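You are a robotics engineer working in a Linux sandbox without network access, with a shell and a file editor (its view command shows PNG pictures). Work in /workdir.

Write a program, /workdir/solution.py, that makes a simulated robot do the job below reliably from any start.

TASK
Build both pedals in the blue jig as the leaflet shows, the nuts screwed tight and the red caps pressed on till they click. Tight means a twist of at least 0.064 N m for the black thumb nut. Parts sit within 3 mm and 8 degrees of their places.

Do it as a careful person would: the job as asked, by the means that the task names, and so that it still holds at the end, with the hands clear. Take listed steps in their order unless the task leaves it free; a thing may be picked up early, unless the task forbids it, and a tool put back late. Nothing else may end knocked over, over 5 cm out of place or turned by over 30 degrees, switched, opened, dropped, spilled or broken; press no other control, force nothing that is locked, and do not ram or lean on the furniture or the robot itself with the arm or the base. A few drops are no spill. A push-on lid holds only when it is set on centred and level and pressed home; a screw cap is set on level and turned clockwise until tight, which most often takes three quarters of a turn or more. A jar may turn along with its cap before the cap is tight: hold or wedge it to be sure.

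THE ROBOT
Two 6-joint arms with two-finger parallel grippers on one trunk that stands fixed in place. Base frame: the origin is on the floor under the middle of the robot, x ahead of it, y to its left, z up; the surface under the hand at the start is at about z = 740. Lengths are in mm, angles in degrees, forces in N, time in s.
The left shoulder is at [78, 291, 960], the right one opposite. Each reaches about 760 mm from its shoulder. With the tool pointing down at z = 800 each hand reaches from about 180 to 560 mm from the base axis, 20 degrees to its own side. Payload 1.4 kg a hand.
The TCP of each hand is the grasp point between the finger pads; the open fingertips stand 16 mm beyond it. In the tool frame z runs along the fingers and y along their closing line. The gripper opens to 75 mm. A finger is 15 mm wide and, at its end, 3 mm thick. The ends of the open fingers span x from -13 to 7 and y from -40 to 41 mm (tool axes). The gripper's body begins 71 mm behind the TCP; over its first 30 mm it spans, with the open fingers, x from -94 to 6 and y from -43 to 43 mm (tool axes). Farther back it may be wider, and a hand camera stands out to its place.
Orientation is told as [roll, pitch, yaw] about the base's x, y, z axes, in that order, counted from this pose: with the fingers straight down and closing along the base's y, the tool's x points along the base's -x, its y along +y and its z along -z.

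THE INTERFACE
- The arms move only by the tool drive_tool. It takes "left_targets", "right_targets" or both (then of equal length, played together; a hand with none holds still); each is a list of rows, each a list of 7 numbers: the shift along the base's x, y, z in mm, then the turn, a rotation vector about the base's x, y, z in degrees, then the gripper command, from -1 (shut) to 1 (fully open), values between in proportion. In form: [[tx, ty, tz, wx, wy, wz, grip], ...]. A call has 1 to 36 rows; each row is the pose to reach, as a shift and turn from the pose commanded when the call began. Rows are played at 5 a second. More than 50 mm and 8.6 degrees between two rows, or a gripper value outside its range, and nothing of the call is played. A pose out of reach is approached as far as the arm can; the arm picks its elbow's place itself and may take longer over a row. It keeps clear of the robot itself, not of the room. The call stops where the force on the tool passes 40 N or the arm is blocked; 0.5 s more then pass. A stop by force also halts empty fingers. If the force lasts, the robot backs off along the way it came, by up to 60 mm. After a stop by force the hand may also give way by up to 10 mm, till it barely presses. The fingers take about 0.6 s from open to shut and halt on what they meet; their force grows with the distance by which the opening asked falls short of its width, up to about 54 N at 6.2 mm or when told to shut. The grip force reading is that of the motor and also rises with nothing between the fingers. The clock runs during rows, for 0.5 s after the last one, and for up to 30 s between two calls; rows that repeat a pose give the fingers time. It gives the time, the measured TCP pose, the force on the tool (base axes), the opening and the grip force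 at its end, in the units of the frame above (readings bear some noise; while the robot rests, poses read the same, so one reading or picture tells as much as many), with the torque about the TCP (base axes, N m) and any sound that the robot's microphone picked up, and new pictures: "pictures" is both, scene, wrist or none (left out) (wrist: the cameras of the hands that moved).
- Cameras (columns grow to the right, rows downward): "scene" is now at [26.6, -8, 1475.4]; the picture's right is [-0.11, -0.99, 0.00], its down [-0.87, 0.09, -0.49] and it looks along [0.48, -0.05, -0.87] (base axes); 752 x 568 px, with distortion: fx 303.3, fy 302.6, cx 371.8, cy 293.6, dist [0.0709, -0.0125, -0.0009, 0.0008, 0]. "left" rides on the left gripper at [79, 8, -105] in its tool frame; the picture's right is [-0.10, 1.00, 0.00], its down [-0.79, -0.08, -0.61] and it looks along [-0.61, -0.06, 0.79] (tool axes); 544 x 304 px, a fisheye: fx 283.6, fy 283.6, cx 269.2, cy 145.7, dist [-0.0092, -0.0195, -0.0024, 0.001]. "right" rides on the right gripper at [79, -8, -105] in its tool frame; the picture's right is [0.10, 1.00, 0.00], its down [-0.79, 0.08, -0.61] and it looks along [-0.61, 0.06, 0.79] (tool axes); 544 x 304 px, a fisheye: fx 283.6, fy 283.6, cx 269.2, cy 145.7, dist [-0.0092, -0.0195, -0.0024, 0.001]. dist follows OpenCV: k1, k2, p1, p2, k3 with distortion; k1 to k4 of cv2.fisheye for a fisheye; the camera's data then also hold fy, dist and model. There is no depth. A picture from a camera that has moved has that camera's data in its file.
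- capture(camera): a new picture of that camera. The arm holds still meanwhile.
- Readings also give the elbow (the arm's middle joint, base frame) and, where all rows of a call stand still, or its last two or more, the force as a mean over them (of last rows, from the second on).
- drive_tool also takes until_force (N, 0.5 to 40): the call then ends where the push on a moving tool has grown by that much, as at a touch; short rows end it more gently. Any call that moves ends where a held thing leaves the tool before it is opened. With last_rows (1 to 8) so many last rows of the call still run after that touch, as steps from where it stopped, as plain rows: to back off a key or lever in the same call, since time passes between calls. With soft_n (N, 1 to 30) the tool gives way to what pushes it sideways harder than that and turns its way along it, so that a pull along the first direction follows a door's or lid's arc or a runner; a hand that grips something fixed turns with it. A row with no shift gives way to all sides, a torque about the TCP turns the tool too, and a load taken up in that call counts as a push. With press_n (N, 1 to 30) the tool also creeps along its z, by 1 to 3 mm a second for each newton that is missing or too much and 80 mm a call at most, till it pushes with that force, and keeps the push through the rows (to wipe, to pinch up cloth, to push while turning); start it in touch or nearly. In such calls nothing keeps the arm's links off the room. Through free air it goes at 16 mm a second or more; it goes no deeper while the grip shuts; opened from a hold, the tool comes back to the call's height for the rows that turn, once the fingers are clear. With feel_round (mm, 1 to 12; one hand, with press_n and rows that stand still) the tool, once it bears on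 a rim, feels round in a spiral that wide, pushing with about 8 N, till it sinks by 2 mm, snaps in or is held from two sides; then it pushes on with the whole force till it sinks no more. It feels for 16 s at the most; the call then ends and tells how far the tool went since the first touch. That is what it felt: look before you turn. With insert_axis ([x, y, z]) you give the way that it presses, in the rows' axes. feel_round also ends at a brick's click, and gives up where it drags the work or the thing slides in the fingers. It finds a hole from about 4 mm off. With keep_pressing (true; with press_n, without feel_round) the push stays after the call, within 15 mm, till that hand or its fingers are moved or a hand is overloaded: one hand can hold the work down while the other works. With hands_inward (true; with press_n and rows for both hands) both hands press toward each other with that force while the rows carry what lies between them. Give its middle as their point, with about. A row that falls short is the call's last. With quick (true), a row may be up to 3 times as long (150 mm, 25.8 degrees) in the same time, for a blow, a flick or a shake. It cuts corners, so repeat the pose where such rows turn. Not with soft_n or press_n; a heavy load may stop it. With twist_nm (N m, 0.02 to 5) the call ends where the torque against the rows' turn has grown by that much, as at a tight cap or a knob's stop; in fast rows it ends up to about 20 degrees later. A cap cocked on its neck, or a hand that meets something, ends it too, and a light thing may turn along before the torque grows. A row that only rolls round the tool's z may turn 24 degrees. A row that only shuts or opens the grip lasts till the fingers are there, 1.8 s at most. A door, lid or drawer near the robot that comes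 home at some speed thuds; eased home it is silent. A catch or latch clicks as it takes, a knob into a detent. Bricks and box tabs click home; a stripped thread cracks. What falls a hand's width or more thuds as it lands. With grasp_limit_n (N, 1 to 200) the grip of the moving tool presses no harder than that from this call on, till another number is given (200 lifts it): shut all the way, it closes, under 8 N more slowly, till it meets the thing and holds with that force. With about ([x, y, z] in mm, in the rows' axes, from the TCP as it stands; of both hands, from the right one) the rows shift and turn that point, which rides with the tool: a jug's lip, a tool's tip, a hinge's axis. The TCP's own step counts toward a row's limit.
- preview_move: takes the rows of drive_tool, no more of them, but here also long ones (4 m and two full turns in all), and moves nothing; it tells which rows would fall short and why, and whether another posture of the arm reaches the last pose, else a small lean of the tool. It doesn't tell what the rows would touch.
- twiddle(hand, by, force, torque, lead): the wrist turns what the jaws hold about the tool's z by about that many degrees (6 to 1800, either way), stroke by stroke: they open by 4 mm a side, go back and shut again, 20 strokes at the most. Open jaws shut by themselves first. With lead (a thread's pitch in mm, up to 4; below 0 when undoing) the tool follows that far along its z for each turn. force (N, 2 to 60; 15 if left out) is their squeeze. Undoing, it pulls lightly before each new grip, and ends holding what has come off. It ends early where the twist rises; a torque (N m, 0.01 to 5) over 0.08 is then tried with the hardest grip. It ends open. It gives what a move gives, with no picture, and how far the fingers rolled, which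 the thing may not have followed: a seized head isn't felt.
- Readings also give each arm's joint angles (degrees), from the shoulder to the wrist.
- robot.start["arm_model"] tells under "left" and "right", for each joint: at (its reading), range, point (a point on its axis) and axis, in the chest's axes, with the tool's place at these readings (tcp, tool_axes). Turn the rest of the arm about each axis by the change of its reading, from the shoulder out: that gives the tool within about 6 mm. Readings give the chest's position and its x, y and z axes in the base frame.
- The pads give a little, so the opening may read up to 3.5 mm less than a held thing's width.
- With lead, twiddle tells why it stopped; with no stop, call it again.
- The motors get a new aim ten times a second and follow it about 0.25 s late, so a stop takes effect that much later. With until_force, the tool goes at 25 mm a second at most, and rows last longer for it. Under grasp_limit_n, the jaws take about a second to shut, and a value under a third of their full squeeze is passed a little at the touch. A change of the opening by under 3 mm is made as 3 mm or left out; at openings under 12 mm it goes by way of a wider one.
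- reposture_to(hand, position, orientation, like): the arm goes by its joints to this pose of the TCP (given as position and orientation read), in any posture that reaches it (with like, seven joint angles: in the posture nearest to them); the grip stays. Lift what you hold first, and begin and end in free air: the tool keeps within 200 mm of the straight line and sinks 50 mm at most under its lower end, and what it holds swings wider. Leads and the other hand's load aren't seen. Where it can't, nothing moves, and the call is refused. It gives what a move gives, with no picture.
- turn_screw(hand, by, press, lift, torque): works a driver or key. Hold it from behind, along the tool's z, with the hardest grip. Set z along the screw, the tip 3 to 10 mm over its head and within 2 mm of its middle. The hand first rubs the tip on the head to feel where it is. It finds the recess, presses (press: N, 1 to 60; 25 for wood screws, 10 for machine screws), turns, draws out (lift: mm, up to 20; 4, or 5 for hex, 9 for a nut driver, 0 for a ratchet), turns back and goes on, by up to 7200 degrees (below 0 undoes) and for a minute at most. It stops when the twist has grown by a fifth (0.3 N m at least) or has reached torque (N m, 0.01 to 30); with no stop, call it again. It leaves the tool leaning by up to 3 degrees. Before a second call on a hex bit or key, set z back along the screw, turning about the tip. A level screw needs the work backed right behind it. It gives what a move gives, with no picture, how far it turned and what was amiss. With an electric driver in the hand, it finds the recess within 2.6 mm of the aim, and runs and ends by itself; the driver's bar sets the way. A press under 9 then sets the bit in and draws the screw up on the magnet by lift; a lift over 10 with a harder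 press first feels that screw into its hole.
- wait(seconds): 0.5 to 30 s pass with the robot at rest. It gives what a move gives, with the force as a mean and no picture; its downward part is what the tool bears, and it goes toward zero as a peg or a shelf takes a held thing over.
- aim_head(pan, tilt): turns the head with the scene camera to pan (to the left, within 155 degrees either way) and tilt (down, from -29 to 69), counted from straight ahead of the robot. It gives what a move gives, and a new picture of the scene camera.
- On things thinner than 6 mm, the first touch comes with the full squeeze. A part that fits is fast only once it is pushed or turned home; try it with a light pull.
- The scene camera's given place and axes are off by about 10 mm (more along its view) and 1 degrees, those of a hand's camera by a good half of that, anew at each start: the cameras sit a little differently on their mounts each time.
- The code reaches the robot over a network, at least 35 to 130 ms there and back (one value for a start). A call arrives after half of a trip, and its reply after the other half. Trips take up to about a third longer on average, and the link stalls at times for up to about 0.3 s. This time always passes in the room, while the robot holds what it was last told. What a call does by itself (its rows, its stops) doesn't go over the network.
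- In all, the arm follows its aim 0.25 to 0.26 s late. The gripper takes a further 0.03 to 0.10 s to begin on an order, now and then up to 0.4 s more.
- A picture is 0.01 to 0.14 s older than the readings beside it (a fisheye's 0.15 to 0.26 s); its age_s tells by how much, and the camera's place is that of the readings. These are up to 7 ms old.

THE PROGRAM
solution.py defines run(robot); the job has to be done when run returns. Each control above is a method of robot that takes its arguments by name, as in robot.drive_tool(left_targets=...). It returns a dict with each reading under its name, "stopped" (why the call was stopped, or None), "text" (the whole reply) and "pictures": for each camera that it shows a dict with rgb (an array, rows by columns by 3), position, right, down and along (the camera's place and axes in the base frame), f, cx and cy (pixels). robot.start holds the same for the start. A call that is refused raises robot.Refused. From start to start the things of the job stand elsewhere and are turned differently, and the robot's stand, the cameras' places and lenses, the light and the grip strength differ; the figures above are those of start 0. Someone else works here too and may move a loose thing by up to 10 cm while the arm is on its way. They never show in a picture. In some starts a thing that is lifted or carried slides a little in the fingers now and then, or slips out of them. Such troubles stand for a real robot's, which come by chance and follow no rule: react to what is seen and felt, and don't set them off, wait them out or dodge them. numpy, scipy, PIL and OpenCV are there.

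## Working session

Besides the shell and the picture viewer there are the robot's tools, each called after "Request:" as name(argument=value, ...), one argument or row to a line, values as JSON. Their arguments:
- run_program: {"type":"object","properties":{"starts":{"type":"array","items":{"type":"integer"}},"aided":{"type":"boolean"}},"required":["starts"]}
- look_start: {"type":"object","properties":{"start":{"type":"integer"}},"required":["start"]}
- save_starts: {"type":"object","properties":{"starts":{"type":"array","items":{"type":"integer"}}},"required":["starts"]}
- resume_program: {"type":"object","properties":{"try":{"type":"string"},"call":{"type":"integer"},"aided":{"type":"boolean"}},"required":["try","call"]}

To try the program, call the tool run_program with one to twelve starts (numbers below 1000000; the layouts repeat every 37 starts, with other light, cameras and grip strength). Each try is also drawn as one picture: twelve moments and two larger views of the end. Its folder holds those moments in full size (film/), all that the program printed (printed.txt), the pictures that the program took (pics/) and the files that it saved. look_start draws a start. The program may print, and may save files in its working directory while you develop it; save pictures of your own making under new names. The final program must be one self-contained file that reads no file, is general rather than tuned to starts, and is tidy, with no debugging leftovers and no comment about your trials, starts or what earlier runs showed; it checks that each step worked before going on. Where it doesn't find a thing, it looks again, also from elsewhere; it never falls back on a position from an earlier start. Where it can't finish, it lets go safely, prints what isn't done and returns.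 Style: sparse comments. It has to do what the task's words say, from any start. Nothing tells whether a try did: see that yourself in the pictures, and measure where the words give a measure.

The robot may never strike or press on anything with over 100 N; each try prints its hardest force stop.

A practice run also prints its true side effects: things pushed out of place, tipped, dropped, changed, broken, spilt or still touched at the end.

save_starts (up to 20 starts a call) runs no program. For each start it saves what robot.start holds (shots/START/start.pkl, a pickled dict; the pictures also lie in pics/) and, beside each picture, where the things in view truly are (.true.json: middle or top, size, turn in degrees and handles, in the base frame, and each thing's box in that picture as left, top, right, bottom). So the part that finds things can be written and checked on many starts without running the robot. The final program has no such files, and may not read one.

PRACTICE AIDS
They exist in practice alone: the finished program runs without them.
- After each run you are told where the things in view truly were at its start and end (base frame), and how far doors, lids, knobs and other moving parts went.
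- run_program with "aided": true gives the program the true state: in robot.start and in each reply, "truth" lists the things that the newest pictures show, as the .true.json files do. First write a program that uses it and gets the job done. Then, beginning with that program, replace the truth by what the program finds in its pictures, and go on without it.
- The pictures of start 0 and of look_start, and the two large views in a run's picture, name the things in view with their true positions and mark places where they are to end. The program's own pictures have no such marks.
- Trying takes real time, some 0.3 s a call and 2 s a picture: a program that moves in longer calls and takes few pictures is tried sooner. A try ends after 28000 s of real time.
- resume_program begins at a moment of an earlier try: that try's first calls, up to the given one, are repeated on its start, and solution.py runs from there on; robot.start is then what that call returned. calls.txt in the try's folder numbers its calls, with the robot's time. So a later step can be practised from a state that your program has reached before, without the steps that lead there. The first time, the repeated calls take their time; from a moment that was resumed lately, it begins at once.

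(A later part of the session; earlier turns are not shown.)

```bash
cd /workdir && grep -h -B2 "raised: the .* slipped" runs/0[23]*/log.txt | grep -E "TEXT|raised" | cut -c1-70 | paste - - | sed -E 's/TEXT c[0-9]+ stopped in//; s/: the held.*raised://' | sort | uniq -c; grep -B16 -A8 JAM runs/030_start189/log.txt | cut -c1-200; grep -B16 -A12 "raised: the cap did not" runs/030_start213/log.txt | cut -c1-150
```

```text
      1    row 4 (right hand) the body slipped out of the fingers
      3    row 5 (right hand) the body slipped out of the fingers
      1    row 5 (right hand) the small bearing slipped out of the fingers
      1    row 8 (left hand) the body slipped out of the fingers
      1   TEXT c128 heard: thud	  raised: the seal slipped out of the fingers
      1   TEXT c151 heard: thud	  raised: the large bearing slipped out of the fingers
      1   TEXT c157 heard: thud	  raised: the large bearing slipped out of the fingers
      1   TEXT c183 heard: thud	  raised: the seal slipped out of the fingers
      1   TEXT c205 heard: thud	  raised: the small bearing slipped out of the fingers
      1   TEXT c268 heard: thud	  raised: the small bearing slipped out of the fingers
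      1   TEXT c319 heard: thud	  raised: the small bearing slipped out of the fingers
      1   TEXT c371 heard: thud	  raised: the small bearing slipped out of the fingers
      1   TEXT c525 heard: thud	  raised: the bush slipped out of the fingers
      1   TEXT c75 heard: thud	  raised: the seal slipped out of the fingers
      1   TEXT c79 heard: thud	  raised: the seal slipped out of the fingers
      2   TEXT c81 heard: thud	  raised: the seal slipped out of the fingers
      2   raised: the large bearing slipped out of the fingers	  raised: the small bearing slipped out of the fingers
      1   raised: the seal slipped out of the fingers	  TEXT c59 heard: thud
      1   raised: the seal slipped out of the fingers	  raised: the seal slipped out of the fingers
      1   raised: the spindle slipped out of the fingers	  TEXT c121 heard: thud
      1   raised: the spindle slipped out of the fingers	  TEXT c93 heard: thud
      2   raised: the spindle slipped out of the fingers	  raised: the seal slipped out of the fingers
    miss 0.9 -0.6 0.7 [0.1 -0.2 0.1] gap 6.1 F[-4.9 -3.9 -2.0] lag[1.1 0.2 0.8]
  edge 52 at 47.2 [0.4 -0.1] gap 6.1 F[2.5 2.4 -0.1] lag[0.3 0.2 0.9]
  lowered [-0.0 -0.0 10.1] gap 6.1 F[-2.1 -1.4 0.4] lag[-0.2 0.1 1.5]
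  #172 c590 r 1124 0.78 e[0.1 -0.1 -0.6][-0.0 -0.1 0.0]
  in seat reflector [-0.0 -0.0 -0.1] 0.75 21 True
== checkpoint (c591 t1181 r1952) {'drive_tool': 1361, 'aim_head': 3, 'capture': 337, 'wait': 4}
route reflector l(0,20)(0,20) g[0.0 53.0] d10 to[149.8 27.1] 0.9  (c591 t1181 r1953)
pick reflector [88.0 165.0 0.0] l(0,20)(0,20) g[0.0 53.0] d10 to[149.8 27.1] (c591 t1181 r1953)
  #173 c595 l 936 0.89 e[0.0 -0.7 0.1][0.1 -0.1 -0.1] | reflector 47 0.87 d[-0.0 -0.2 -0.0][0.2 -0.2 -0.2]
  #174 c597 l 942 0.90 e[0.3 -0.2 0.6][0.0 -0.1 -0.1] | reflector 49 0.61 d[0.0 0.1 0.0][0.2 0.1 -0.1]
    miss 0.1 -0.3 1.4 [-0.4 0.1 0.4] gap 15.4 F[-0.4 0.3 1.4] lag[-0.1 -0.3 0.9]
  shut gap 6.1 F[0.5 -0.4 2.7] lag[0.1 0.1 0.1]
  #175 c600 l 1010 0.90 e[0.1 -0.1 -0.4][0.0 -0.0 -0.0] | reflector 58 0.77 d[-0.1 -0.2 -0.0][0.9 -0.0 2.5]
  #176 c603 l 813 0.84 e[-0.9 0.4 -0.0][0.1 -0.2 0.0] | reflector 40 0.86 d[-0.1 0.2 0.1][-0.3 -0.2 0.1] | body 197 0.77 d[0.0 -0.1 0.0][0.1 -0.3 -0.3]
    miss -1.2 -0.1 -0.8 [0.3 0.2 0.7] gap 6.1 F[1.0 -0.7 0.8] lag[-1.0 0.1 -0.7]
  edge 52 at 47.4 [2.5 -2.4] gap 6.1 F[2.9 -3.6 4.2] lag[0.7 -2.6 1.4]
  JAM [1.9 -3.1 33.3] gap 6.1 F[-0.5 -0.8 17.9] lag[0.7 -3.3 12.0]
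  lowered [1.9 -2.3 36.0] gap 6.1 F[-4.4 2.2 2.7] lag[-0.5 -0.0 2.7]
  #177 c609 l 929 0.85 e[-1.4 -1.3 0.0][-0.0 -0.2 -0.3]
  in seat reflector [-0.1 -0.2 -0.3] 0.88 23 True
== checkpoint (c610 t1213 r2007) {'drive_tool': 1405, 'aim_head': 3, 'capture': 346, 'wait': 4}
route reflector l(0,15)(0,15) g[0.0 53.0] d10 to[149.8 100.9] 0.6  (c610 t1213 r2007)
pick reflector [88.0 220.0 0.0] l(0,15)(0,15) g[0.0 53.0] d10 to[149.8 100.9] (c610 t1213 r2007)
  #178 c612 l 792 0.89 e[0.4 -0.6 -0.1][-0.1 -0.1 0.2] | reflector 46 0.71 d[-0.1 -0.2 -0.0][0.3 -0.3 -0.3]
  #179 c614 l 803 0.91 e[-0.2 -0.8 0.2][0.1 -0.0 -0.4] | reflector 45 0.58 d[0.1 -0.1 0.0][-0.2 0.3 -0.1]
  lowered [-0.1 0.2 2.9] gap 25.0 F[2.0 -2.0 4.0] lag[-0.0 0.4 1.2]
  #147 c503 l 950 0.89 e[-0.0 -0.1 -0.2][-0.1 -0.0 0.0]
  in seat cap [-0.6 0.6 2.9] 0.80 95 True
push cap left (-30,20) h 2.9 (c504 t1070 r1687)
  #148 c507 l 857 0.93 e[0.0 0.3 -0.4][-0.0 -0.0 0.1] | body 245 0.65 d[0.1 0.1 0.0][0.1 0.1 -0.2]
    miss -0.2 -0.3 0.1 [0.1 0.3 0.2] gap 18.7 F[2.8 -1.5 0.9] lag[0.2 -0.0 0.4]
  press 6 [0.3 -0.1 4.1][-0.1 -0.3 -0.0] gap 9.4 F[2.5 -1.2 8.0] lag[3.6 -1.6 6.7] False
  press 10 [0.6 -0.4 3.2][0.1 0.1 0.0] gap 9.4 F[-1.7 2.1 8.4] lag[6.3 -2.8 9.4] False
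  press 14 [0.6 -0.3 2.4][0.1 0.1 0.0] gap 9.4 F[0.3 1.0 14.3] lag[8.1 -5.1 12.1] False
  press 18 [0.8 -0.7 1.3][-0.2 -0.3 -0.1] gap 9.4 F[-3.7 3.0 14.6] lag[11.2 -6.3 15.3] False
  press 22 [0.5 -0.5 0.7][-0.1 -0.1 -0.0] gap 9.4 F[-0.7 0.9 21.4] lag[13.6 -7.6 19.3] False
  press 26 [-0.7 0.2 -1.7][0.0 0.1 -0.0] gap 9.4 F[-1.9 1.2 23.0] lag[14.4 -9.3 21.2] False
  press 30 [-0.6 0.4 -4.7][0.1 0.5 -0.1] gap 9.4 F[-2.9 1.0 24.7] lag[16.4 -9.5 22.4] False
  press 34 [-0.3 0.6 -7.4][0.2 0.4 0.1] gap 9.4 F[-0.2 1.0 27.8] lag[17.5 -11.6 23.3] False
  #149 c519 l 855 0.92 e[-0.5 0.5 0.2][-0.1 -0.1 0.1]
  in seat cap [0.7 -0.5 1.2] 0.86 62 True
  raised: the cap did not reach its seat
TROUBLE the cap did not reach its seat (c520 t1092 r1735)
push cap left (-30,20) h 1.2 (c520 t1092 r1736)
  #150 c523 l 860 0.92 e[-0.4 0.2 -0.2][-0.0 0.0 -0.0] | body 250 0.64 d[-0.1 -0.1 0.0][0.1 0.2 -0.6]
    miss -0.7 0.5 0.8 [-0.1 0.3 0.7] gap 16.8 F[2.0 -2.0 0.4] lag[0.5 0.9 0.9]
  press 6 [0.5 0.8 1.6][-0.0 0.1 0.2] gap 9.8 F[-1.0 0.3 5.3] lag[3.2 -1.3 5.7] False
  press 10 [0.7 0.7 1.1][-0.1 -0.0 0.2] gap 9.8 F[1.9 -2.1 9.7] lag[5.8 -1.9 8.9] False
  press 14 [0.7 0.3 0.1][0.0 -0.1 0.2] gap 9.8 F[-2.3 2.0 11.6] lag[8.0 -3.6 11.7] False
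  TEXT c528 heard: snap
  press 18 [1.6 -1.0 -1.6][-0.2 -0.1 0.0] gap 9.8 F[-2.7 2.0 13.3] lag[11.8 -5.4 14.6] True
  #151 c531 l 861 0.91 e[-0.0 0.5 -0.2][-0.1 0.0 0.1]
  in seat cap [0.4 -0.5 -0.5] 0.95 63 True
== checkpoint (c532 t1108 r1763) {'drive_tool': 1253, 'aim_head': 4, 'capture': 232, 'wait': 2}
```

```bash
cd /workdir && grep -h "heard" runs/030_*/log.txt | sed -E 's/TEXT c[0-9]+//' | sort | uniq -c; for d in runs/030_*; do echo -n "${d: -3} "; grep -E "^tighten|  stroke" $d/log.txt | sed -E 's/^tighten (.).*/| \1/; s/  stroke h (\S+) firm (.) stopped (.) after ([0-9]+).* (\S+)\]$/\1:\2\3:\4(\5)/' | tr '\n' ' ' | sed -E 's/ [0-9.]+:00:[0-9]+\([-0-9.]+\)/./g'; echo; done; cat runs/030_start186/printed.txt | tail -3; ls runs/030_start186 | grep -v -E "look_|state_"
```

```text
     24    heard: snap
186 | r........... 0.5:01:160(3.0) 0.3:11:16(-3.0) | l............... 0.3:01:32(-4.0) 0.3:11:16(-6.0) 
189 | r.............. 0.2:01:24(-4.0) 0.2:11:16(-5.0) | l......... -0.3:01:192(-8.0) -0.5:11:16(-12.0) 
191 | r......... -0.3:01:24(-1.0) -0.1:11:24(-5.0) | l......... -0.5:11:40(-4.0) 
197 | r............. 0.3:01:48(-3.0) 0.3:11:16(-4.0) | l.......... 0.5:01:160(-8.0) 0.2:11:16(-7.0) 
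198 | r......... 0.1:01:32(-5.0) 0.1:11:16(-4.0) | l......... -0.3:01:32(0.0) -0.1:11:40(-5.0) 
203 | r......... 0.3:01:32(0.0) 0.2:11:16(-8.0) | l................ 0.4:01:24(-3.0) 0.4:11:24(-9.0) 
205 | r........... 0.6:01:160(-2.0) 0.4:11:16(-7.0) | l............. 0.4:01:56(-8.0) 0.2:11:16(-5.0) 
206 | r.......... 0.2:01:152(-1.0) -0.0:11:16(-9.0) | l........... -0.2:01:80(-6.0) -0.3:11:40(-5.0) 
212 | r......... 0.2:01:32(-8.0) 0.2:11:16(-10.0) | r.............. 0.3:01:48(-3.0) 0.2:11:16(-1.0) 
213 | r......... 0.6:01:192(-3.0) 0.3:11:24(3.0) | l............. 0.5:01:56(-8.0) 0.4:11:16(-9.0) 
214 | r................ 0.4:01:40(1.0) 0.4:11:24(-8.0) | l............... 0.1:01:32(0.0) 0.1:11:16(-3.0) 
219 | r................ 0.3:01:48(-6.0) 0.2:11:16(-1.0) | l.............. 0.3:01:48(-1.0) 0.2:11:24(-7.0) 
Both pedals are built.
calls.txt
film
film.png
log.txt
pics
printed.txt
replies.pkl
solution.py
```

View /workdir/runs/030_start219/film.png

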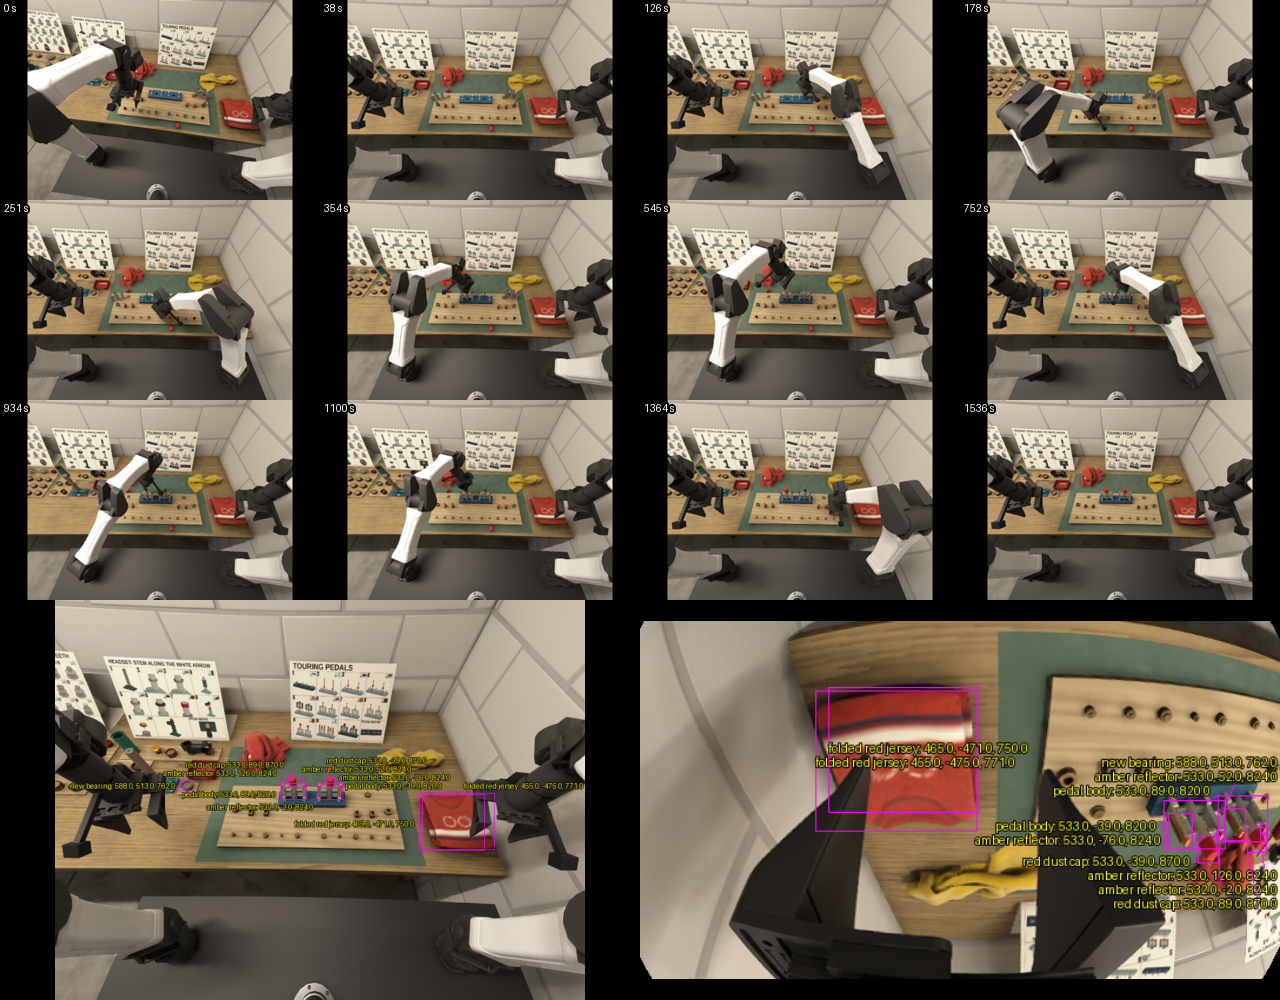

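Request:
run_program(
  starts=[224,225,229,230,231,232,236,237,247,248,254,255],
)

```text
start 224: the program ran to its end; ended at 1861 s after 961 calls; force stops 0; side effects: none; picture: runs/031_start224/film.png
truly, at the start (base frame, mm): pedal spindle middle [535.0, 355.0, 814.0], turned -90.0 degrees; green shaft seal middle [432.0, 230.0, 764.0], turned -90.0 degrees; large pedal bearing middle [432.0, 120.0, 765.0], turned -90.0 degrees; pedal body middle [711.0, 370.0, 754.0], turned -90.0 degrees; small pedal bearing middle [432.0, 285.0, 765.0], turned -90.0 degrees; brass bush middle [432.0, 175.0, 766.0], turned -90.0 degrees; amber reflector middle [520.0, 240.0, 782.0], turned -90.0 degrees; amber reflector middle [520.0, 295.0, 782.0], turned -90.0 degrees; pedal spindle middle [535.0, -205.0, 814.0], turned -90.0 degrees; green shaft seal middle [432.0, -80.0, 764.0], turned -90.0 degrees; large pedal bearing middle [432.0, 30.0, 765.0], turned -90.0 degrees; pedal body middle [360.0, -174.0, 780.0], turned 70.0 degrees; small pedal bearing middle [432.0, -135.0, 765.0], turned -90.0 degrees; brass bush middle [432.0, -25.0, 766.0], turned -90.0 degrees; amber reflector middle [520.0, -90.0, 782.0], turned -90.0 degrees; amber reflector middle [520.0, -145.0, 782.0], turned -90.0 degrees
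truly, at the end (base frame, mm): green shaft seal middle [583.0, 139.0, 778.0], turned -163.0 degrees; pedal body middle [583.0, 139.0, 820.0], turned 90.0 degrees; amber reflector middle [583.0, 102.0, 824.0], turned -89.0 degrees; amber reflector middle [583.0, 177.0, 824.0], turned -90.0 degrees; pedal spindle middle [583.0, 11.0, 816.0], turned -91.0 degrees; green shaft seal middle [583.0, 11.0, 778.0], turned -77.0 degrees; pedal body middle [583.0, 11.0, 820.0], turned 90.0 degrees; amber reflector middle [582.0, 48.0, 824.0], turned -90.0 degrees; amber reflector middle [583.0, -26.0, 824.0], turned -90.0 degrees; red dust cap middle [583.0, 139.0, 870.0], turned -156.0 degrees; red dust cap middle [583.0, 11.0, 870.0], turned 1.0 degrees; folded red jersey middle [505.0, -425.0, 771.0], turned -89.0 degrees; folded red jersey middle [515.0, -421.0, 750.0], turned -91.0 degrees
Trying again: the cap is not where it was
Trying again: the reflector does not go on
Both pedals are built.

start 225: the program ran to its end; ended at 1504 s after 743 calls; force stops 0; side effects: none; picture: runs/031_start225/film.png
truly, at the start (base frame, mm): pedal spindle middle [485.0, 255.0, 814.0], turned -90.0 degrees; green shaft seal middle [382.0, 130.0, 764.0], turned -90.0 degrees; large pedal bearing middle [382.0, 20.0, 765.0], turned -90.0 degrees; pedal body middle [646.0, 9.0, 753.0], turned -92.0 degrees; small pedal bearing middle [382.0, 185.0, 765.0], turned -90.0 degrees; brass bush middle [382.0, 75.0, 766.0], turned -90.0 degrees; amber reflector middle [470.0, 140.0, 782.0], turned -90.0 degrees; amber reflector middle [470.0, 195.0, 782.0], turned -90.0 degrees; pedal spindle middle [485.0, -305.0, 814.0], turned -90.0 degrees; green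 shaft seal middle [382.0, -180.0, 764.0], turned -90.0 degrees; large pedal bearing middle [382.0, -70.0, 765.0], turned -90.0 degrees; pedal body middle [314.0, -67.0, 780.0], turned -106.0 degrees; small pedal bearing middle [382.0, -235.0, 765.0], turned -90.0 degrees; brass bush middle [382.0, -125.0, 766.0], turned -90.0 degrees; amber reflector middle [470.0, -190.0, 782.0], turned -90.0 degrees; amber reflector middle [470.0, -245.0, 782.0], turned -90.0 degrees
truly, at the end (base frame, mm): green shaft seal middle [533.0, 39.0, 778.0], turned -167.0 degrees; pedal body middle [533.0, 39.0, 820.0], turned -89.0 degrees; amber reflector middle [533.0, 2.0, 824.0], turned -90.0 degrees; amber reflector middle [532.0, 76.0, 824.0], turned -88.0 degrees; pedal spindle middle [532.0, -89.0, 816.0], turned -92.0 degrees; green shaft seal middle [532.0, -89.0, 778.0], turned -107.0 degrees; pedal body middle [532.0, -89.0, 820.0], turned -91.0 degrees; amber reflector middle [533.0, -52.0, 824.0], turned -92.0 degrees; amber reflector middle [532.0, -126.0, 824.0], turned -90.0 degrees; red dust cap middle [533.0, 39.0, 870.0], turned -46.0 degrees; red dust cap middle [532.0, -89.0, 870.0], turned -61.0 degrees; folded red jersey middle [455.0, -525.0, 771.0], turned -89.0 degrees; folded red jersey middle [465.0, -521.0, 750.0], turned -91.0 degrees; new bearing middle [588.0, 463.0, 762.0], turned -90.0 degrees
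Both pedals are built.

start 229: the program ran to its end; ended at 1667 s after 754 calls; force stops 0; side effects: none; picture: runs/031_start229/film.png
truly, at the start (base frame, mm): pedal spindle middle [335.0, 205.0, 814.0], turned -90.0 degrees; green shaft seal middle [232.0, 80.0, 764.0], turned -90.0 degrees; large pedal bearing middle [232.0, -30.0, 765.0], turned -90.0 degrees; pedal body middle [290.0, 235.0, 792.0], turned -99.0 degrees; small pedal bearing middle [232.0, 135.0, 765.0], turned -90.0 degrees; brass bush middle [232.0, 25.0, 766.0], turned -90.0 degrees; amber reflector middle [320.0, 90.0, 782.0], turned -90.0 degrees; amber reflector middle [320.0, 145.0, 782.0], turned -90.0 degrees; pedal spindle middle [335.0, -355.0, 814.0], turned -90.0 degrees; green shaft seal middle [232.0, -230.0, 764.0], turned -90.0 degrees; large pedal bearing middle [232.0, -120.0, 765.0], turned -90.0 degrees; pedal body middle [223.0, -450.0, 764.0], turned 179.0 degrees; small pedal bearing middle [232.0, -285.0, 765.0], turned -90.0 degrees; brass bush middle [232.0, -175.0, 766.0], turned -90.0 degrees; amber reflector middle [320.0, -240.0, 782.0], turned -90.0 degrees; amber reflector middle [320.0, -295.0, 782.0], turned -90.0 degrees
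truly, at the end (base frame, mm): pedal body middle [382.0, -11.0, 820.0], turned -89.0 degrees; amber reflector middle [382.0, -48.0, 824.0], turned -89.0 degrees; amber reflector middle [381.0, 26.0, 824.0], turned -89.0 degrees; pedal spindle middle [382.0, -139.0, 816.0], turned -91.0 degrees; green shaft seal middle [382.0, -139.0, 778.0], turned -17.0 degrees; pedal body middle [382.0, -140.0, 820.0], turned -90.0 degrees; amber reflector middle [382.0, -102.0, 824.0], turned -89.0 degrees; amber reflector middle [382.0, -177.0, 824.0], turned -89.0 degrees; red dust cap middle [382.0, -11.0, 870.0], turned -161.0 degrees; red dust cap middle [382.0, -140.0, 870.0], turned 13.0 degrees; new bearing middle [438.0, 413.0, 762.0], turned -90.0 degrees; folded red jersey middle [305.0, -576.0, 771.0], turned -88.0 degrees; folded red jersey middle [315.0, -571.0, 750.0], turned -91.0 degrees; scrap tin middle [525.0, 375.0, 754.0], turned -90.0 degrees; pedal parts board middle [320.0, -75.0, 755.0], turned -90.0 degrees; pedal jig middle [382.0, -75.0, 773.0], turned -90.0 degrees
Both pedals are built.

start 230: the program ran to its end; ended at 1618 s after 812 calls; force stops 0; side effects: none; picture: runs/031_start230/film.png
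truly, at the start (base frame, mm): pedal spindle middle [485.0, 205.0, 814.0], turned -90.0 degrees; green shaft seal middle [382.0, 80.0, 764.0], turned -90.0 degrees; large pedal bearing middle [382.0, -30.0, 765.0], turned -90.0 degrees; pedal body middle [646.0, 153.0, 756.0], turned 122.0 degrees; small pedal bearing middle [382.0, 135.0, 765.0], turned -90.0 degrees; brass bush middle [382.0, 25.0, 766.0], turned -90.0 degrees; amber reflector middle [470.0, 90.0, 782.0], turned -90.0 degrees; amber reflector middle [470.0, 145.0, 782.0], turned -90.0 degrees; pedal spindle middle [485.0, -355.0, 814.0], turned -90.0 degrees; green shaft seal middle [382.0, -230.0, 764.0], turned -90.0 degrees; large pedal bearing middle [382.0, -120.0, 765.0], turned -90.0 degrees; pedal body middle [498.0, -415.0, 780.0], turned -17.0 degrees; small pedal bearing middle [382.0, -285.0, 765.0], turned -90.0 degrees; brass bush middle [382.0, -175.0, 766.0], turned -90.0 degrees; amber reflector middle [470.0, -240.0, 782.0], turned -90.0 degrees; amber reflector middle [470.0, -295.0, 782.0], turned -90.0 degrees
truly, at the end (base frame, mm): green shaft seal middle [532.0, -11.0, 778.0], turned -165.0 degrees; pedal body middle [533.0, -11.0, 820.0], turned 91.0 degrees; amber reflector middle [533.0, -48.0, 824.0], turned -89.0 degrees; amber reflector middle [532.0, 26.0, 824.0], turned -90.0 degrees; pedal spindle middle [533.0, -139.0, 816.0], turned -92.0 degrees; green shaft seal middle [533.0, -138.0, 778.0], turned -16.0 degrees; pedal body middle [533.0, -139.0, 820.0], turned 90.0 degrees; amber reflector middle [532.0, -102.0, 824.0], turned -90.0 degrees; amber reflector middle [533.0, -176.0, 824.0], turned -88.0 degrees; red dust cap middle [533.0, -11.0, 870.0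], turned 148.0 degrees; red dust cap middle [533.0, -139.0, 870.0], turned -1.0 degrees; folded red jersey middle [455.0, -575.0, 771.0], turned -89.0 degrees; folded red jersey middle [465.0, -571.0, 750.0], turned -91.0 degrees; new bearing middle [588.0, 413.0, 762.0], turned -90.0 degrees; pedal parts board middle [470.0, -75.0, 755.0], turned -90.0 degrees
Trying again: the cap is not where it was
Both pedals are built.

start 231: the program ran to its end; ended at 1488 s after 730 calls; force stops 0; side effects: none; picture: runs/031_start231/film.png
truly, at the start (base frame, mm): pedal spindle middle [485.0, 305.0, 814.0], turned -90.0 degrees; green shaft seal middle [382.0, 180.0, 764.0], turned -90.0 degrees; large pedal bearing middle [382.0, 70.0, 765.0], turned -90.0 degrees; pedal body middle [647.0, 215.0, 756.0], turned -128.0 degrees; small pedal bearing middle [382.0, 235.0, 765.0], turned -90.0 degrees; brass bush middle [382.0, 125.0, 766.0], turned -90.0 degrees; amber reflector middle [470.0, 190.0, 782.0], turned -90.0 degrees; amber reflector middle [470.0, 245.0, 782.0], turned -90.0 degrees; pedal spindle middle [485.0, -255.0, 814.0], turned -90.0 degrees; green shaft seal middle [382.0, -130.0, 764.0], turned -90.0 degrees; large pedal bearing middle [382.0, -20.0, 765.0], turned -90.0 degrees; pedal body middle [556.0, -227.0, 792.0], turned 14.0 degrees; small pedal bearing middle [382.0, -185.0, 765.0], turned -90.0 degrees; brass bush middle [382.0, -75.0, 766.0], turned -90.0 degrees; amber reflector middle [470.0, -140.0, 782.0], turned -90.0 degrees; amber reflector middle [470.0, -195.0, 782.0], turned -90.0 degrees
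truly, at the end (base frame, mm): pedal body middle [533.0, 89.0, 820.0], turned -89.0 degrees; amber reflector middle [533.0, 52.0, 824.0], turned -91.0 degrees; amber reflector middle [532.0, 126.0, 824.0], turned -89.0 degrees; pedal spindle middle [532.0, -39.0, 816.0], turned -92.0 degrees; green shaft seal middle [533.0, -39.0, 778.0], turned -108.0 degrees; pedal body middle [532.0, -39.0, 820.0], turned 90.0 degrees; amber reflector middle [533.0, -2.0, 824.0], turned -90.0 degrees; amber reflector middle [533.0, -76.0, 824.0], turned -91.0 degrees; red dust cap middle [533.0, 89.0, 870.0], turned -93.0 degrees; red dust cap middle [533.0, -39.0, 870.0], turned 92.0 degrees; folded red jersey middle [455.0, -475.0, 771.0], turned -89.0 degrees; folded red jersey middle [465.0, -471.0, 750.0], turned -91.0 degrees; new bearing middle [588.0, 513.0, 762.0], turned -90.0 degrees
Both pedals are built.

start 232: the program ran to its end; ended at 1610 s after 772 calls; force stops 0; side effects: none; picture: runs/031_start232/film.png
truly, at the start (base frame, mm): pedal spindle middle [383.0, 258.0, 814.0], turned -89.0 degrees; green shaft seal middle [282.0, 130.0, 764.0], turned -90.0 degrees; large pedal bearing middle [282.0, 20.0, 765.0], turned -90.0 degrees; pedal body middle [425.0, 224.0, 772.0], turned 51.0 degrees; small pedal bearing middle [282.0, 185.0, 765.0], turned -90.0 degrees; brass bush middle [282.0, 75.0, 766.0], turned -90.0 degrees; amber reflector middle [370.0, 140.0, 782.0], turned -90.0 degrees; amber reflector middle [370.0, 195.0, 782.0], turned -90.0 degrees; pedal spindle middle [385.0, -305.0, 814.0], turned -90.0 degrees; green shaft seal middle [282.0, -180.0, 764.0], turned -90.0 degrees; large pedal bearing middle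 [282.0, -70.0, 765.0], turned -90.0 degrees; pedal body middle [312.0, -373.0, 780.0], turned -176.0 degrees; small pedal bearing middle [282.0, -235.0, 765.0], turned -90.0 degrees; brass bush middle [282.0, -125.0, 766.0], turned -90.0 degrees; amber reflector middle [370.0, -190.0, 782.0], turned -90.0 degrees; amber reflector middle [370.0, -245.0, 782.0], turned -90.0 degrees
truly, at the end (base frame, mm): pedal body middle [432.0, 40.0, 820.0], turned 90.0 degrees; amber reflector middle [432.0, 3.0, 824.0], turned -90.0 degrees; amber reflector middle [433.0, 77.0, 824.0], turned -90.0 degrees; pedal spindle middle [432.0, -89.0, 816.0], turned -91.0 degrees; green shaft seal middle [432.0, -89.0, 778.0], turned 163.0 degrees; pedal body middle [432.0, -89.0, 820.0], turned -90.0 degrees; amber reflector middle [433.0, -53.0, 824.0], turned -91.0 degrees; amber reflector middle [432.0, -127.0, 824.0], turned -90.0 degrees; red dust cap middle [433.0, 40.0, 871.0], turned 111.0 degrees; red dust cap middle [432.0, -89.0, 870.0], turned 79.0 degrees; folded red jersey middle [355.0, -525.0, 771.0], turned -89.0 degrees; folded red jersey middle [365.0, -521.0, 750.0], turned -91.0 degrees; new bearing middle [488.0, 463.0, 762.0], turned -90.0 degrees; scrap tin middle [575.0, 425.0, 754.0], turned -90.0 degrees; yellow cloth middle [637.0, -434.0, 760.0], its own corners [[664.0, -559.0, 741.0], [631.0, -428.0, 741.0], [518.0, -338.0, 741.0], [736.0, -412.0, 741.0]], 31% lying open
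Trying again: the body is not where it was
Both pedals are built.

start 236: the program ran to its end; ended at 1474 s after 716 calls; force stops 0; side effects: none; picture: runs/031_start236/film.png
truly, at the start (base frame, mm): pedal spindle middle [435.0, 255.0, 814.0], turned -90.0 degrees; green shaft seal middle [332.0, 130.0, 764.0], turned -90.0 degrees; large pedal bearing middle [332.0, 20.0, 765.0], turned -90.0 degrees; pedal body middle [598.0, 248.0, 757.0], turned 121.0 degrees; small pedal bearing middle [332.0, 185.0, 765.0], turned -90.0 degrees; brass bush middle [332.0, 75.0, 766.0], turned -90.0 degrees; amber reflector middle [420.0, 140.0, 782.0], turned -90.0 degrees; amber reflector middle [420.0, 195.0, 782.0], turned -90.0 degrees; pedal spindle middle [435.0, -305.0, 814.0], turned -90.0 degrees; green shaft seal middle [332.0, -180.0, 764.0], turned -90.0 degrees; large pedal bearing middle [332.0, -70.0, 765.0], turned -90.0 degrees; pedal body middle [575.0, -231.0, 783.0], turned 39.0 degrees; small pedal bearing middle [332.0, -235.0, 765.0], turned -90.0 degrees; brass bush middle [332.0, -125.0, 766.0], turned -90.0 degrees; amber reflector middle [420.0, -190.0, 782.0], turned -90.0 degrees; amber reflector middle [420.0, -245.0, 782.0], turned -90.0 degrees
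truly, at the end (base frame, mm): green shaft seal middle [482.0, 39.0, 778.0], turned -105.0 degrees; pedal body middle [483.0, 39.0, 820.0], turned 91.0 degrees; amber reflector middle [483.0, 1.0, 824.0], turned -89.0 degrees; amber reflector middle [482.0, 76.0, 824.0], turned -90.0 degrees; pedal spindle middle [482.0, -89.0, 816.0], turned -89.0 degrees; green shaft seal middle [482.0, -89.0, 778.0], turned -1.0 degrees; pedal body middle [482.0, -90.0, 820.0], turned 91.0 degrees; amber reflector middle [482.0, -52.0, 824.0], turned -90.0 degrees; amber reflector middle [483.0, -127.0, 824.0], turned -89.0 degrees; red dust cap middle [483.0, 39.0, 870.0], turned 121.0 degrees; red dust cap middle [482.0, -90.0, 870.0], turned 133.0 degrees; folded red jersey middle [405.0, -525.0, 771.0], turned -89.0 degrees; folded red jersey middle [415.0, -521.0, 750.0], turned -91.0 degrees; new bearing middle [538.0, 463.0, 762.0], turned -90.0 degrees; scrap tin middle [625.0, 425.0, 754.0], turned -90.0 degrees
Both pedals are built.

start 237: the program ran to its end; ended at 2054 s after 982 calls; force stops 0; side effects: none; picture: runs/031_start237/film.png
truly, at the start (base frame, mm): pedal spindle middle [535.0, 255.0, 814.0], turned -90.0 degrees; green shaft seal middle [432.0, 130.0, 764.0], turned -90.0 degrees; large pedal bearing middle [432.0, 20.0, 765.0], turned -90.0 degrees; pedal body middle [648.0, 118.0, 766.0], turned -162.0 degrees; small pedal bearing middle [432.0, 185.0, 765.0], turned -90.0 degrees; brass bush middle [432.0, 75.0, 766.0], turned -90.0 degrees; amber reflector middle [520.0, 140.0, 782.0], turned -90.0 degrees; amber reflector middle [520.0, 195.0, 782.0], turned -90.0 degrees; pedal spindle middle [535.0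, -305.0, 814.0], turned -90.0 degrees; green shaft seal middle [432.0, -180.0, 764.0], turned -90.0 degrees; large pedal bearing middle [432.0, -70.0, 765.0], turned -90.0 degrees; pedal body middle [578.0, -384.0, 756.0], turned -27.0 degrees; small pedal bearing middle [432.0, -235.0, 765.0], turned -90.0 degrees; brass bush middle [432.0, -125.0, 766.0], turned -90.0 degrees; amber reflector middle [520.0, -190.0, 782.0], turned -90.0 degrees; amber reflector middle [520.0, -245.0, 782.0], turned -90.0 degrees
truly, at the end (base frame, mm): green shaft seal middle [583.0, 39.0, 778.0], turned -162.0 degrees; pedal body middle [583.0, 39.0, 820.0], turned 91.0 degrees; amber reflector middle [584.0, 2.0, 824.0], turned -89.0 degrees; amber reflector middle [583.0, 76.0, 824.0], turned -89.0 degrees; pedal spindle middle [583.0, -90.0, 816.0], turned -91.0 degrees; green shaft seal middle [583.0, -89.0, 778.0], turned -105.0 degrees; pedal body middle [583.0, -90.0, 820.0], turned 91.0 degrees; amber reflector middle [582.0, -52.0, 824.0], turned -89.0 degrees; amber reflector middle [583.0, -126.0, 824.0], turned -88.0 degrees; red dust cap middle [583.0, 39.0, 870.0], turned 154.0 degrees; red dust cap middle [583.0, -90.0, 870.0], turned 46.0 degrees; folded red jersey middle [504.0, -526.0, 771.0], turned -89.0 degrees; folded red jersey middle [514.0, -523.0, 750.0], turned -92.0 degrees; new bearing middle [638.0, 463.0, 762.0], turned -90.0 degrees
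Trying again: the large bearing slipped out of the fingers
Both pedals are built.

start 247: the program ran to its end; ended at 2587 s after 1162 calls; force stops 0; side effects: none; picture: runs/031_start247/film.png
truly, at the start (base frame, mm): pedal spindle middle [535.0, 305.0, 814.0], turned -90.0 degrees; green shaft seal middle [432.0, 180.0, 764.0], turned -90.0 degrees; large pedal bearing middle [432.0, 70.0, 765.0], turned -90.0 degrees; pedal body middle [670.0, 208.0, 783.0], turned 151.0 degrees; small pedal bearing middle [432.0, 235.0, 765.0], turned -90.0 degrees; brass bush middle [432.0, 125.0, 766.0], turned -90.0 degrees; amber reflector middle [520.0, 190.0, 782.0], turned -90.0 degrees; amber reflector middle [520.0, 245.0, 782.0], turned -90.0 degrees; pedal spindle middle [535.0, -255.0, 814.0], turned -90.0 degrees; green shaft seal middle [432.0, -130.0, 764.0], turned -90.0 degrees; large pedal bearing middle [432.0, -20.0, 765.0], turned -90.0 degrees; pedal body middle [702.0, -142.0, 753.0], turned -85.0 degrees; small pedal bearing middle [432.0, -185.0, 765.0], turned -90.0 degrees; brass bush middle [432.0, -75.0, 766.0], turned -90.0 degrees; amber reflector middle [520.0, -140.0, 782.0], turned -90.0 degrees; amber reflector middle [520.0, -195.0, 782.0], turned -90.0 degrees
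truly, at the end (base frame, mm): green shaft seal middle [582.0, 89.0, 778.0], turned -166.0 degrees; pedal body middle [582.0, 89.0, 820.0], turned 91.0 degrees; amber reflector middle [583.0, 52.0, 824.0], turned -88.0 degrees; amber reflector middle [582.0, 126.0, 824.0], turned -89.0 degrees; pedal spindle middle [582.0, -39.0, 816.0], turned -91.0 degrees; green shaft seal middle [582.0, -39.0, 778.0], turned -106.0 degrees; pedal body middle [582.0, -39.0, 820.0], turned -91.0 degrees; amber reflector middle [582.0, -2.0, 824.0], turned -91.0 degrees; amber reflector middle [582.0, -77.0, 824.0], turned -90.0 degrees; red dust cap middle [582.0, 89.0, 870.0], turned 119.0 degrees; red dust cap middle [582.0, -39.0, 870.0], turned 20.0 degrees; folded red jersey middle [505.0, -475.0, 771.0], turned -89.0 degrees; folded red jersey middle [515.0, -471.0, 750.0], turned -91.0 degrees
Trying again: there is no way to carry the cap
Trying again: there is no way to carry the cap
Giving up: there is no way to carry the cap
Trying again: there is no way to carry the cap
Trying again: there is no way to carry the cap
Trying again: there is no way to carry the cap
Trying again: the cap did not reach its seat
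Both pedals are built.

start 248: the program ran to its end; ended at 1541 s after 776 calls; force stops 0; side effects: none; picture: runs/031_start248/film.png
truly, at the start (base frame, mm): pedal spindle middle [535.0, 255.0, 814.0], turned -90.0 degrees; green shaft seal middle [432.0, 130.0, 764.0], turned -90.0 degrees; large pedal bearing middle [432.0, 20.0, 765.0], turned -90.0 degrees; pedal body middle [618.0, 244.0, 792.0], turned -120.0 degrees; small pedal bearing middle [432.0, 185.0, 765.0], turned -90.0 degrees; brass bush middle [432.0, 75.0, 766.0], turned -90.0 degrees; amber reflector middle [520.0, 140.0, 782.0], turned -90.0 degrees; amber reflector middle [520.0, 195.0, 782.0], turned -90.0 degrees; pedal spindle middle [535.0, -305.0, 814.0], turned -90.0 degrees; green shaft seal middle [432.0, -180.0, 764.0], turned -90.0 degrees; large pedal bearing middle [432.0, -70.0, 765.0], turned -90.0 degrees; pedal body middle [358.0, -252.0, 780.0], turned 104.0 degrees; small pedal bearing middle [432.0, -235.0, 765.0], turned -90.0 degrees; brass bush middle [432.0, -125.0, 766.0], turned -90.0 degrees; amber reflector middle [520.0, -190.0, 782.0], turned -90.0 degrees; amber reflector middle [520.0, -245.0, 782.0], turned -90.0 degrees
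truly, at the end (base frame, mm): green shaft seal middle [582.0, 39.0, 778.0], turned -167.0 degrees; pedal body middle [582.0, 39.0, 820.0], turned -90.0 degrees; amber reflector middle [583.0, 2.0, 824.0], turned -90.0 degrees; amber reflector middle [582.0, 76.0, 824.0], turned -91.0 degrees; pedal spindle middle [582.0, -89.0, 816.0], turned -91.0 degrees; green shaft seal middle [583.0, -89.0, 778.0], turned -15.0 degrees; pedal body middle [582.0, -89.0, 820.0], turned 90.0 degrees; amber reflector middle [582.0, -52.0, 824.0], turned -90.0 degrees; amber reflector middle [583.0, -126.0, 824.0], turned -90.0 degrees; red dust cap middle [582.0, 39.0, 870.0], turned 79.0 degrees; red dust cap middle [582.0, -89.0, 870.0], turned 22.0 degrees; folded red jersey middle [505.0, -524.0, 771.0], turned -89.0 degrees; folded red jersey middle [515.0, -520.0, 750.0], turned -91.0 degrees; new bearing middle [638.0, 463.0, 762.0], turned -90.0 degrees
Trying again: the body slipped out of the fingers
Both pedals are built.

start 254: the program ran to its end; ended at 1523 s after 743 calls; force stops 0; side effects: none; picture: runs/031_start254/film.png
truly, at the start (base frame, mm): pedal spindle middle [535.0, 155.0, 814.0], turned -90.0 degrees; green shaft seal middle [432.0, 30.0, 764.0], turned -90.0 degrees; large pedal bearing middle [432.0, -80.0, 765.0], turned -90.0 degrees; pedal body middle [648.0, 148.0, 792.0], turned 59.0 degrees; small pedal bearing middle [432.0, 85.0, 765.0], turned -90.0 degrees; brass bush middle [432.0, -25.0, 766.0], turned -90.0 degrees; amber reflector middle [520.0, 40.0, 782.0], turned -90.0 degrees; amber reflector middle [520.0, 95.0, 782.0], turned -90.0 degrees; pedal spindle middle [535.0, -405.0, 814.0],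 turned -90.0 degrees; green shaft seal middle [432.0, -280.0, 764.0], turned -90.0 degrees; large pedal bearing middle [432.0, -170.0, 765.0], turned -90.0 degrees; pedal body middle [599.0, -379.0, 792.0], turned 1.0 degrees; small pedal bearing middle [432.0, -335.0, 765.0], turned -90.0 degrees; brass bush middle [432.0, -225.0, 766.0], turned -90.0 degrees; amber reflector middle [520.0, -290.0, 782.0], turned -90.0 degrees; amber reflector middle [520.0, -345.0, 782.0], turned -90.0 degrees
truly, at the end (base frame, mm): pedal spindle middle [582.0, -61.0, 816.0], turned -151.0 degrees; green shaft seal middle [582.0, -61.0, 778.0], turned -103.0 degrees; pedal body middle [582.0, -61.0, 820.0], turned 90.0 degrees; amber reflector middle [582.0, -97.0, 824.0], turned -90.0 degrees; amber reflector middle [582.0, -23.0, 824.0], turned -90.0 degrees; green shaft seal middle [582.0, -189.0, 778.0], turned -104.0 degrees; pedal body middle [582.0, -189.0, 820.0], turned 90.0 degrees; brass bush middle [582.0, -189.0, 864.0], turned -109.0 degrees; amber reflector middle [582.0, -152.0, 824.0], turned -89.0 degrees; amber reflector middle [583.0, -226.0, 824.0], turned -89.0 degrees; red dust cap middle [582.0, -61.0, 870.0], turned -119.0 degrees; black thumb nut middle [582.0, -189.0, 874.0], turned -51.0 degrees; red dust cap middle [582.0, -189.0, 870.0], turned 163.0 degrees; folded red jersey middle [505.0, -625.0, 771.0], turned -89.0 degrees; folded red jersey middle [515.0, -621.0, 750.0], turned -91.0 degrees; pedal parts board middle [520.0, -125.0, 755.0], turned -90.0 degrees
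Trying again: there is no way to carry the cap
Both pedals are built.

start 255: the program ran to its end; ended at 1605 s after 813 calls; force stops 0; side effects: none; picture: runs/031_start255/film.png
truly, at the start (base frame, mm): pedal spindle middle [535.0, 255.0, 814.0], turned -90.0 degrees; green shaft seal middle [432.0, 130.0, 764.0], turned -90.0 degrees; large pedal bearing middle [432.0, 20.0, 765.0], turned -90.0 degrees; pedal body middle [615.0, 237.0, 792.0], turned 113.0 degrees; small pedal bearing middle [432.0, 185.0, 765.0], turned -90.0 degrees; brass bush middle [432.0, 75.0, 766.0], turned -90.0 degrees; amber reflector middle [520.0, 140.0, 782.0], turned -90.0 degrees; amber reflector middle [520.0, 195.0, 782.0], turned -90.0 degrees; pedal spindle middle [535.0, -305.0, 814.0], turned -90.0 degrees; green shaft seal middle [432.0, -180.0, 764.0], turned -90.0 degrees; large pedal bearing middle [432.0, -70.0, 765.0], turned -90.0 degrees; pedal body middle [695.0, -189.0, 756.0], turned -46.0 degrees; small pedal bearing middle [432.0, -235.0, 765.0], turned -90.0 degrees; brass bush middle [432.0, -125.0, 766.0], turned -90.0 degrees; amber reflector middle [520.0, -190.0, 782.0], turned -90.0 degrees; amber reflector middle [520.0, -245.0, 782.0], turned -90.0 degrees
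truly, at the end (base frame, mm): pedal spindle middle [582.0, 39.0, 816.0], turned -150.0 degrees; green shaft seal middle [583.0, 39.0, 778.0], turned -167.0 degrees; pedal body middle [582.0, 39.0, 820.0], turned 91.0 degrees; amber reflector middle [583.0, 2.0, 824.0], turned -90.0 degrees; amber reflector middle [582.0, 76.0, 824.0], turned -89.0 degrees; pedal spindle middle [582.0, -89.0, 816.0], turned -91.0 degrees; green shaft seal middle [582.0, -89.0, 778.0], turned -106.0 degrees; pedal body middle [582.0, -89.0, 820.0], turned -89.0 degrees; amber reflector middle [582.0, -52.0, 824.0], turned -90.0 degrees; amber reflector middle [583.0, -126.0, 824.0], turned -89.0 degrees; red dust cap middle [582.0, 39.0, 870.0], turned -143.0 degrees; red dust cap middle [582.0, -89.0, 870.0], turned -173.0 degrees; folded red jersey middle [505.0, -525.0, 771.0], turned -89.0 degrees; folded red jersey middle [515.0, -521.0, 750.0], turned -91.0 degrees; new bearing middle [638.0, 463.0, 762.0], turned -90.0 degrees
Trying again: the cap did not reach its seat
Both pedals are built.
```

```bash
cd /workdir; grep -h "heard" runs/031_*/log.txt | sed -E 's/TEXT c[0-9]+//' | sort | uniq -c; n=$(grep -n "raised: the reflector does not" runs/031_start224/log.txt | cut -d: -f1); sed -n "$((n-100)),$((n+30))p" runs/031_start224/log.txt | grep -v "^    miss" | cut -c1-175 | awk 'NR<22 || /edge|probe|pick|route|down|inspect|hunt|TROUBLE|lowered|seat|SLID/'
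```

```text
     24    heard: snap
      2    heard: thud
  edge 52 at 47.1 [-0.4 0.3] gap 6.2 F[0.4 0.8 0.9] lag[-0.5 -0.1 1.1]
  lowered [-0.2 -0.2 9.4] gap 6.2 F[-2.3 -2.2 -0.2] lag[0.2 -1.3 0.9]
  #233 c773 r 822 0.70 e[-0.1 0.1 -0.1][-0.1 -0.0 0.0]
  in seat reflector [0.3 -0.0 0.2] 0.57 21 True
== checkpoint (c774 t1614 r2771) {'drive_tool': 1961, 'aim_head': 3, 'capture': 426, 'wait': 2}
route reflector l(0,45)(0,45) g[0.0 53.0] d10 to[149.8 -27.1] 4.6  (c774 t1614 r2771)
pick reflector [88.0 -165.0 0.0] l(0,45)(0,45) g[0.0 53.0] d10 to[149.8 -27.1] (c774 t1614 r2771)
  #234 c778 l 972 0.77 e[-1.3 -1.6 0.4][-0.0 0.1 -0.3] | reflector 50 0.81 d[-0.0 -0.4 0.0][-0.0 -0.0 -0.2]
  #235 c780 l 989 0.74 e[1.1 1.0 -0.1][-0.0 0.0 0.1] | reflector 50 0.63 d[-0.0 0.0 -0.0][0.3 0.1 -0.2]
  #236 c782 l 996 0.74 e[0.5 0.8 -0.6][0.0 0.1 0.0] | reflector 49 0.51 d[0.0 0.0 -0.0][0.0 -0.0 -0.0]
  #237 c784 l 976 0.74 e[0.1 0.5 0.2][-0.0 -0.0 0.0] | reflector 48 0.53 d[0.0 0.1 -0.0][-0.0 -0.0 0.1]
  shut gap 6.2 F[-0.3 0.2 2.0] lag[-0.4 -0.6 -0.4]
  #238 c787 l 985 0.75 e[-0.1 0.4 -0.9][0.0 0.1 0.0] | reflector 55 0.71 d[1.1 -0.2 0.6][0.9 0.1 1.2]
    SLID [-3.3 -0.6 4.4][1.4 -5.8 0.6] 0.86
  #239 c790 l 576 0.82 e[-0.2 -0.2 -0.3][-0.0 -0.0 -0.0] | reflector 54 0.80 d[-0.2 0.4 0.2][-0.9 -0.1 -0.5] | body 168 0.72 d[0.1 -0.1 0.0][-0.0 0.3 -0.4]
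  #240 c792 l 574 0.85 e[-0.5 -0.7 -0.2][0.0 -0.0 -0.1] | reflector 56 0.79 d[-0.0 -0.0 0.0][0.1 -0.0 0.2] | body 168 0.72 d[0.1 -0.1 -0.0][0.0 0.1 0.1]
  #241 c794 l 568 0.82 e[-0.8 0.2 -0.3][0.0 0.0 0.0] | reflector 55 0.85 d[-0.1 0.0 -0.8][0.1 0.3 0.0] | body 167 0.74 d[-0.0 0.1 0.0][-0.1 0.1 0.3]
  #242 c796 l 632 0.89 e[-0.7 -1.3 1.0][0.2 -0.3 0.1] | reflector 44 0.85 d[-0.4 -0.2 -0.0][-0.0 -0.1 -0.4]
  edge 52 at 50.1 [0.9 0.5] gap 6.0 F[2.1 -1.8 2.4] lag[1.0 0.4 2.9]
  #243 c799 l 569 0.83 e[0.1 0.2 -0.2][0.0 -0.1 -0.1] | reflector 53 0.79 d[0.5 0.1 0.8][-0.3 -0.2 -0.2] | body 163 0.73 d[0.0 -0.0 -0.0][0.0 -0.0 0.0]
  edge 52 at 48.5 [0.0 1.4] gap 6.0 F[2.3 -1.6 2.8] lag[0.1 0.3 2.3]
  probe 1.3 gap 6.0 F[-0.2 0.1 5.8] lag[1.4 0.8 6.1]
  edge 52 at 49.9 [1.6 1.7] gap 6.0 F[0.1 0.4 2.7] lag[1.0 0.4 2.8]
  edge 52 at 48.7 [-1.3 0.0] gap 6.0 F[0.6 0.7 2.3] lag[-1.0 -0.4 2.5]
  probe 1.6 gap 6.0 F[1.2 -0.3 6.5] lag[0.9 1.2 6.1]
  edge 52 at 48.6 [-0.2 3.0] gap 6.0 F[4.0 -2.1 3.1] lag[0.7 2.2 2.3]
  probe 1.4 gap 6.0 F[1.9 -1.6 6.8] lag[0.4 1.7 6.1]
  edge 52 at 48.1 [0.8 0.5] gap 6.0 F[2.1 -1.3 2.9] lag[1.2 1.0 1.9]
  probe 1.2 gap 6.0 F[2.2 -1.6 7.4] lag[1.5 1.0 5.8]
  edge 52 at 49.9 [2.7 2.0] gap 6.0 F[-0.1 -1.0 4.0] lag[1.3 0.5 2.8]
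  edge 52 at 50.2 [-0.2 1.1] gap 6.0 F[2.6 -2.7 3.6] lag[1.5 1.1 3.3]
  edge 52 at 48.3 [2.0 1.9] gap 6.0 F[-6.5 3.6 -0.7] lag[1.3 -0.1 2.0]
  probe 1.6 gap 6.0 F[2.3 -1.7 5.3] lag[1.8 1.7 5.5]
  edge 52 at 48.4 [0.3 1.2] gap 6.0 F[3.7 -1.1 4.1] lag[1.7 1.3 2.3]
  probe 1.4 gap 6.0 F[2.5 -1.2 7.5] lag[2.1 2.0 6.0]
  edge 52 at 48.6 [2.5 1.1] gap 6.0 F[-0.1 -1.5 1.6] lag[1.0 1.7 2.2]
  probe 1.5 gap 6.0 F[2.1 -1.9 6.7] lag[1.5 2.3 5.9]
  edge 52 at 49.5 [-2.0 -0.1] gap 6.0 F[2.2 -1.3 2.0] lag[0.7 0.6 2.8]
  probe 1.0 gap 6.0 F[1.5 -1.7 4.6] lag[2.1 1.5 6.7]
TROUBLE the reflector does not go on (c883 t1743 r2992)
set down reflector [50.0 0.0 0.0] [0.0 0.0 1.0] (c883 t1743 r2992)
  down [0.6 -0.7 -1.3][-0.3 0.0 -0.2] gap 6.0 F[0.2 -0.8 0.4] lag[0.8 0.4 1.2]
  hunt reflector [('0.34', '[303.0 -390.0]'), ('0.22', '[55.0 -12.0]'), ('0.18', '[243.0 -296.0]')]
  inspect reflector [50.6 -0.5 10.0] -> [46.2 -0.3 -0.0] [-0.0 0.0 1.0] merit 1.39 (0.85 0.97 0.02) lead 0.97
route reflector l(2,40)(0,40) g[0.0 53.0] d10 to[149.8 -27.1] 5.7  (c894 t1762 r3014)
pick reflector [46.2 -0.3 -0.0] l(2,40)(0,40) g[0.0 53.0] d10 to[149.8 -27.1] (c894 t1762 r3014)
  edge 52 at 47.1 [0.2 -0.1] gap 6.2 F[0.2 1.0 2.0] lag[-0.1 -1.0 1.0]
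  lowered [0.3 0.1 10.2] gap 6.0 F[-1.2 0.4 1.1] lag[0.1 -0.1 1.6]
  in seat reflector [0.5 0.1 -0.2] 0.64 22 True
route reflector l(0,35)(0,35) g[0.0 53.0] d10 to[149.8 27.1] 2.6  (c915 t1793 r3053)
```

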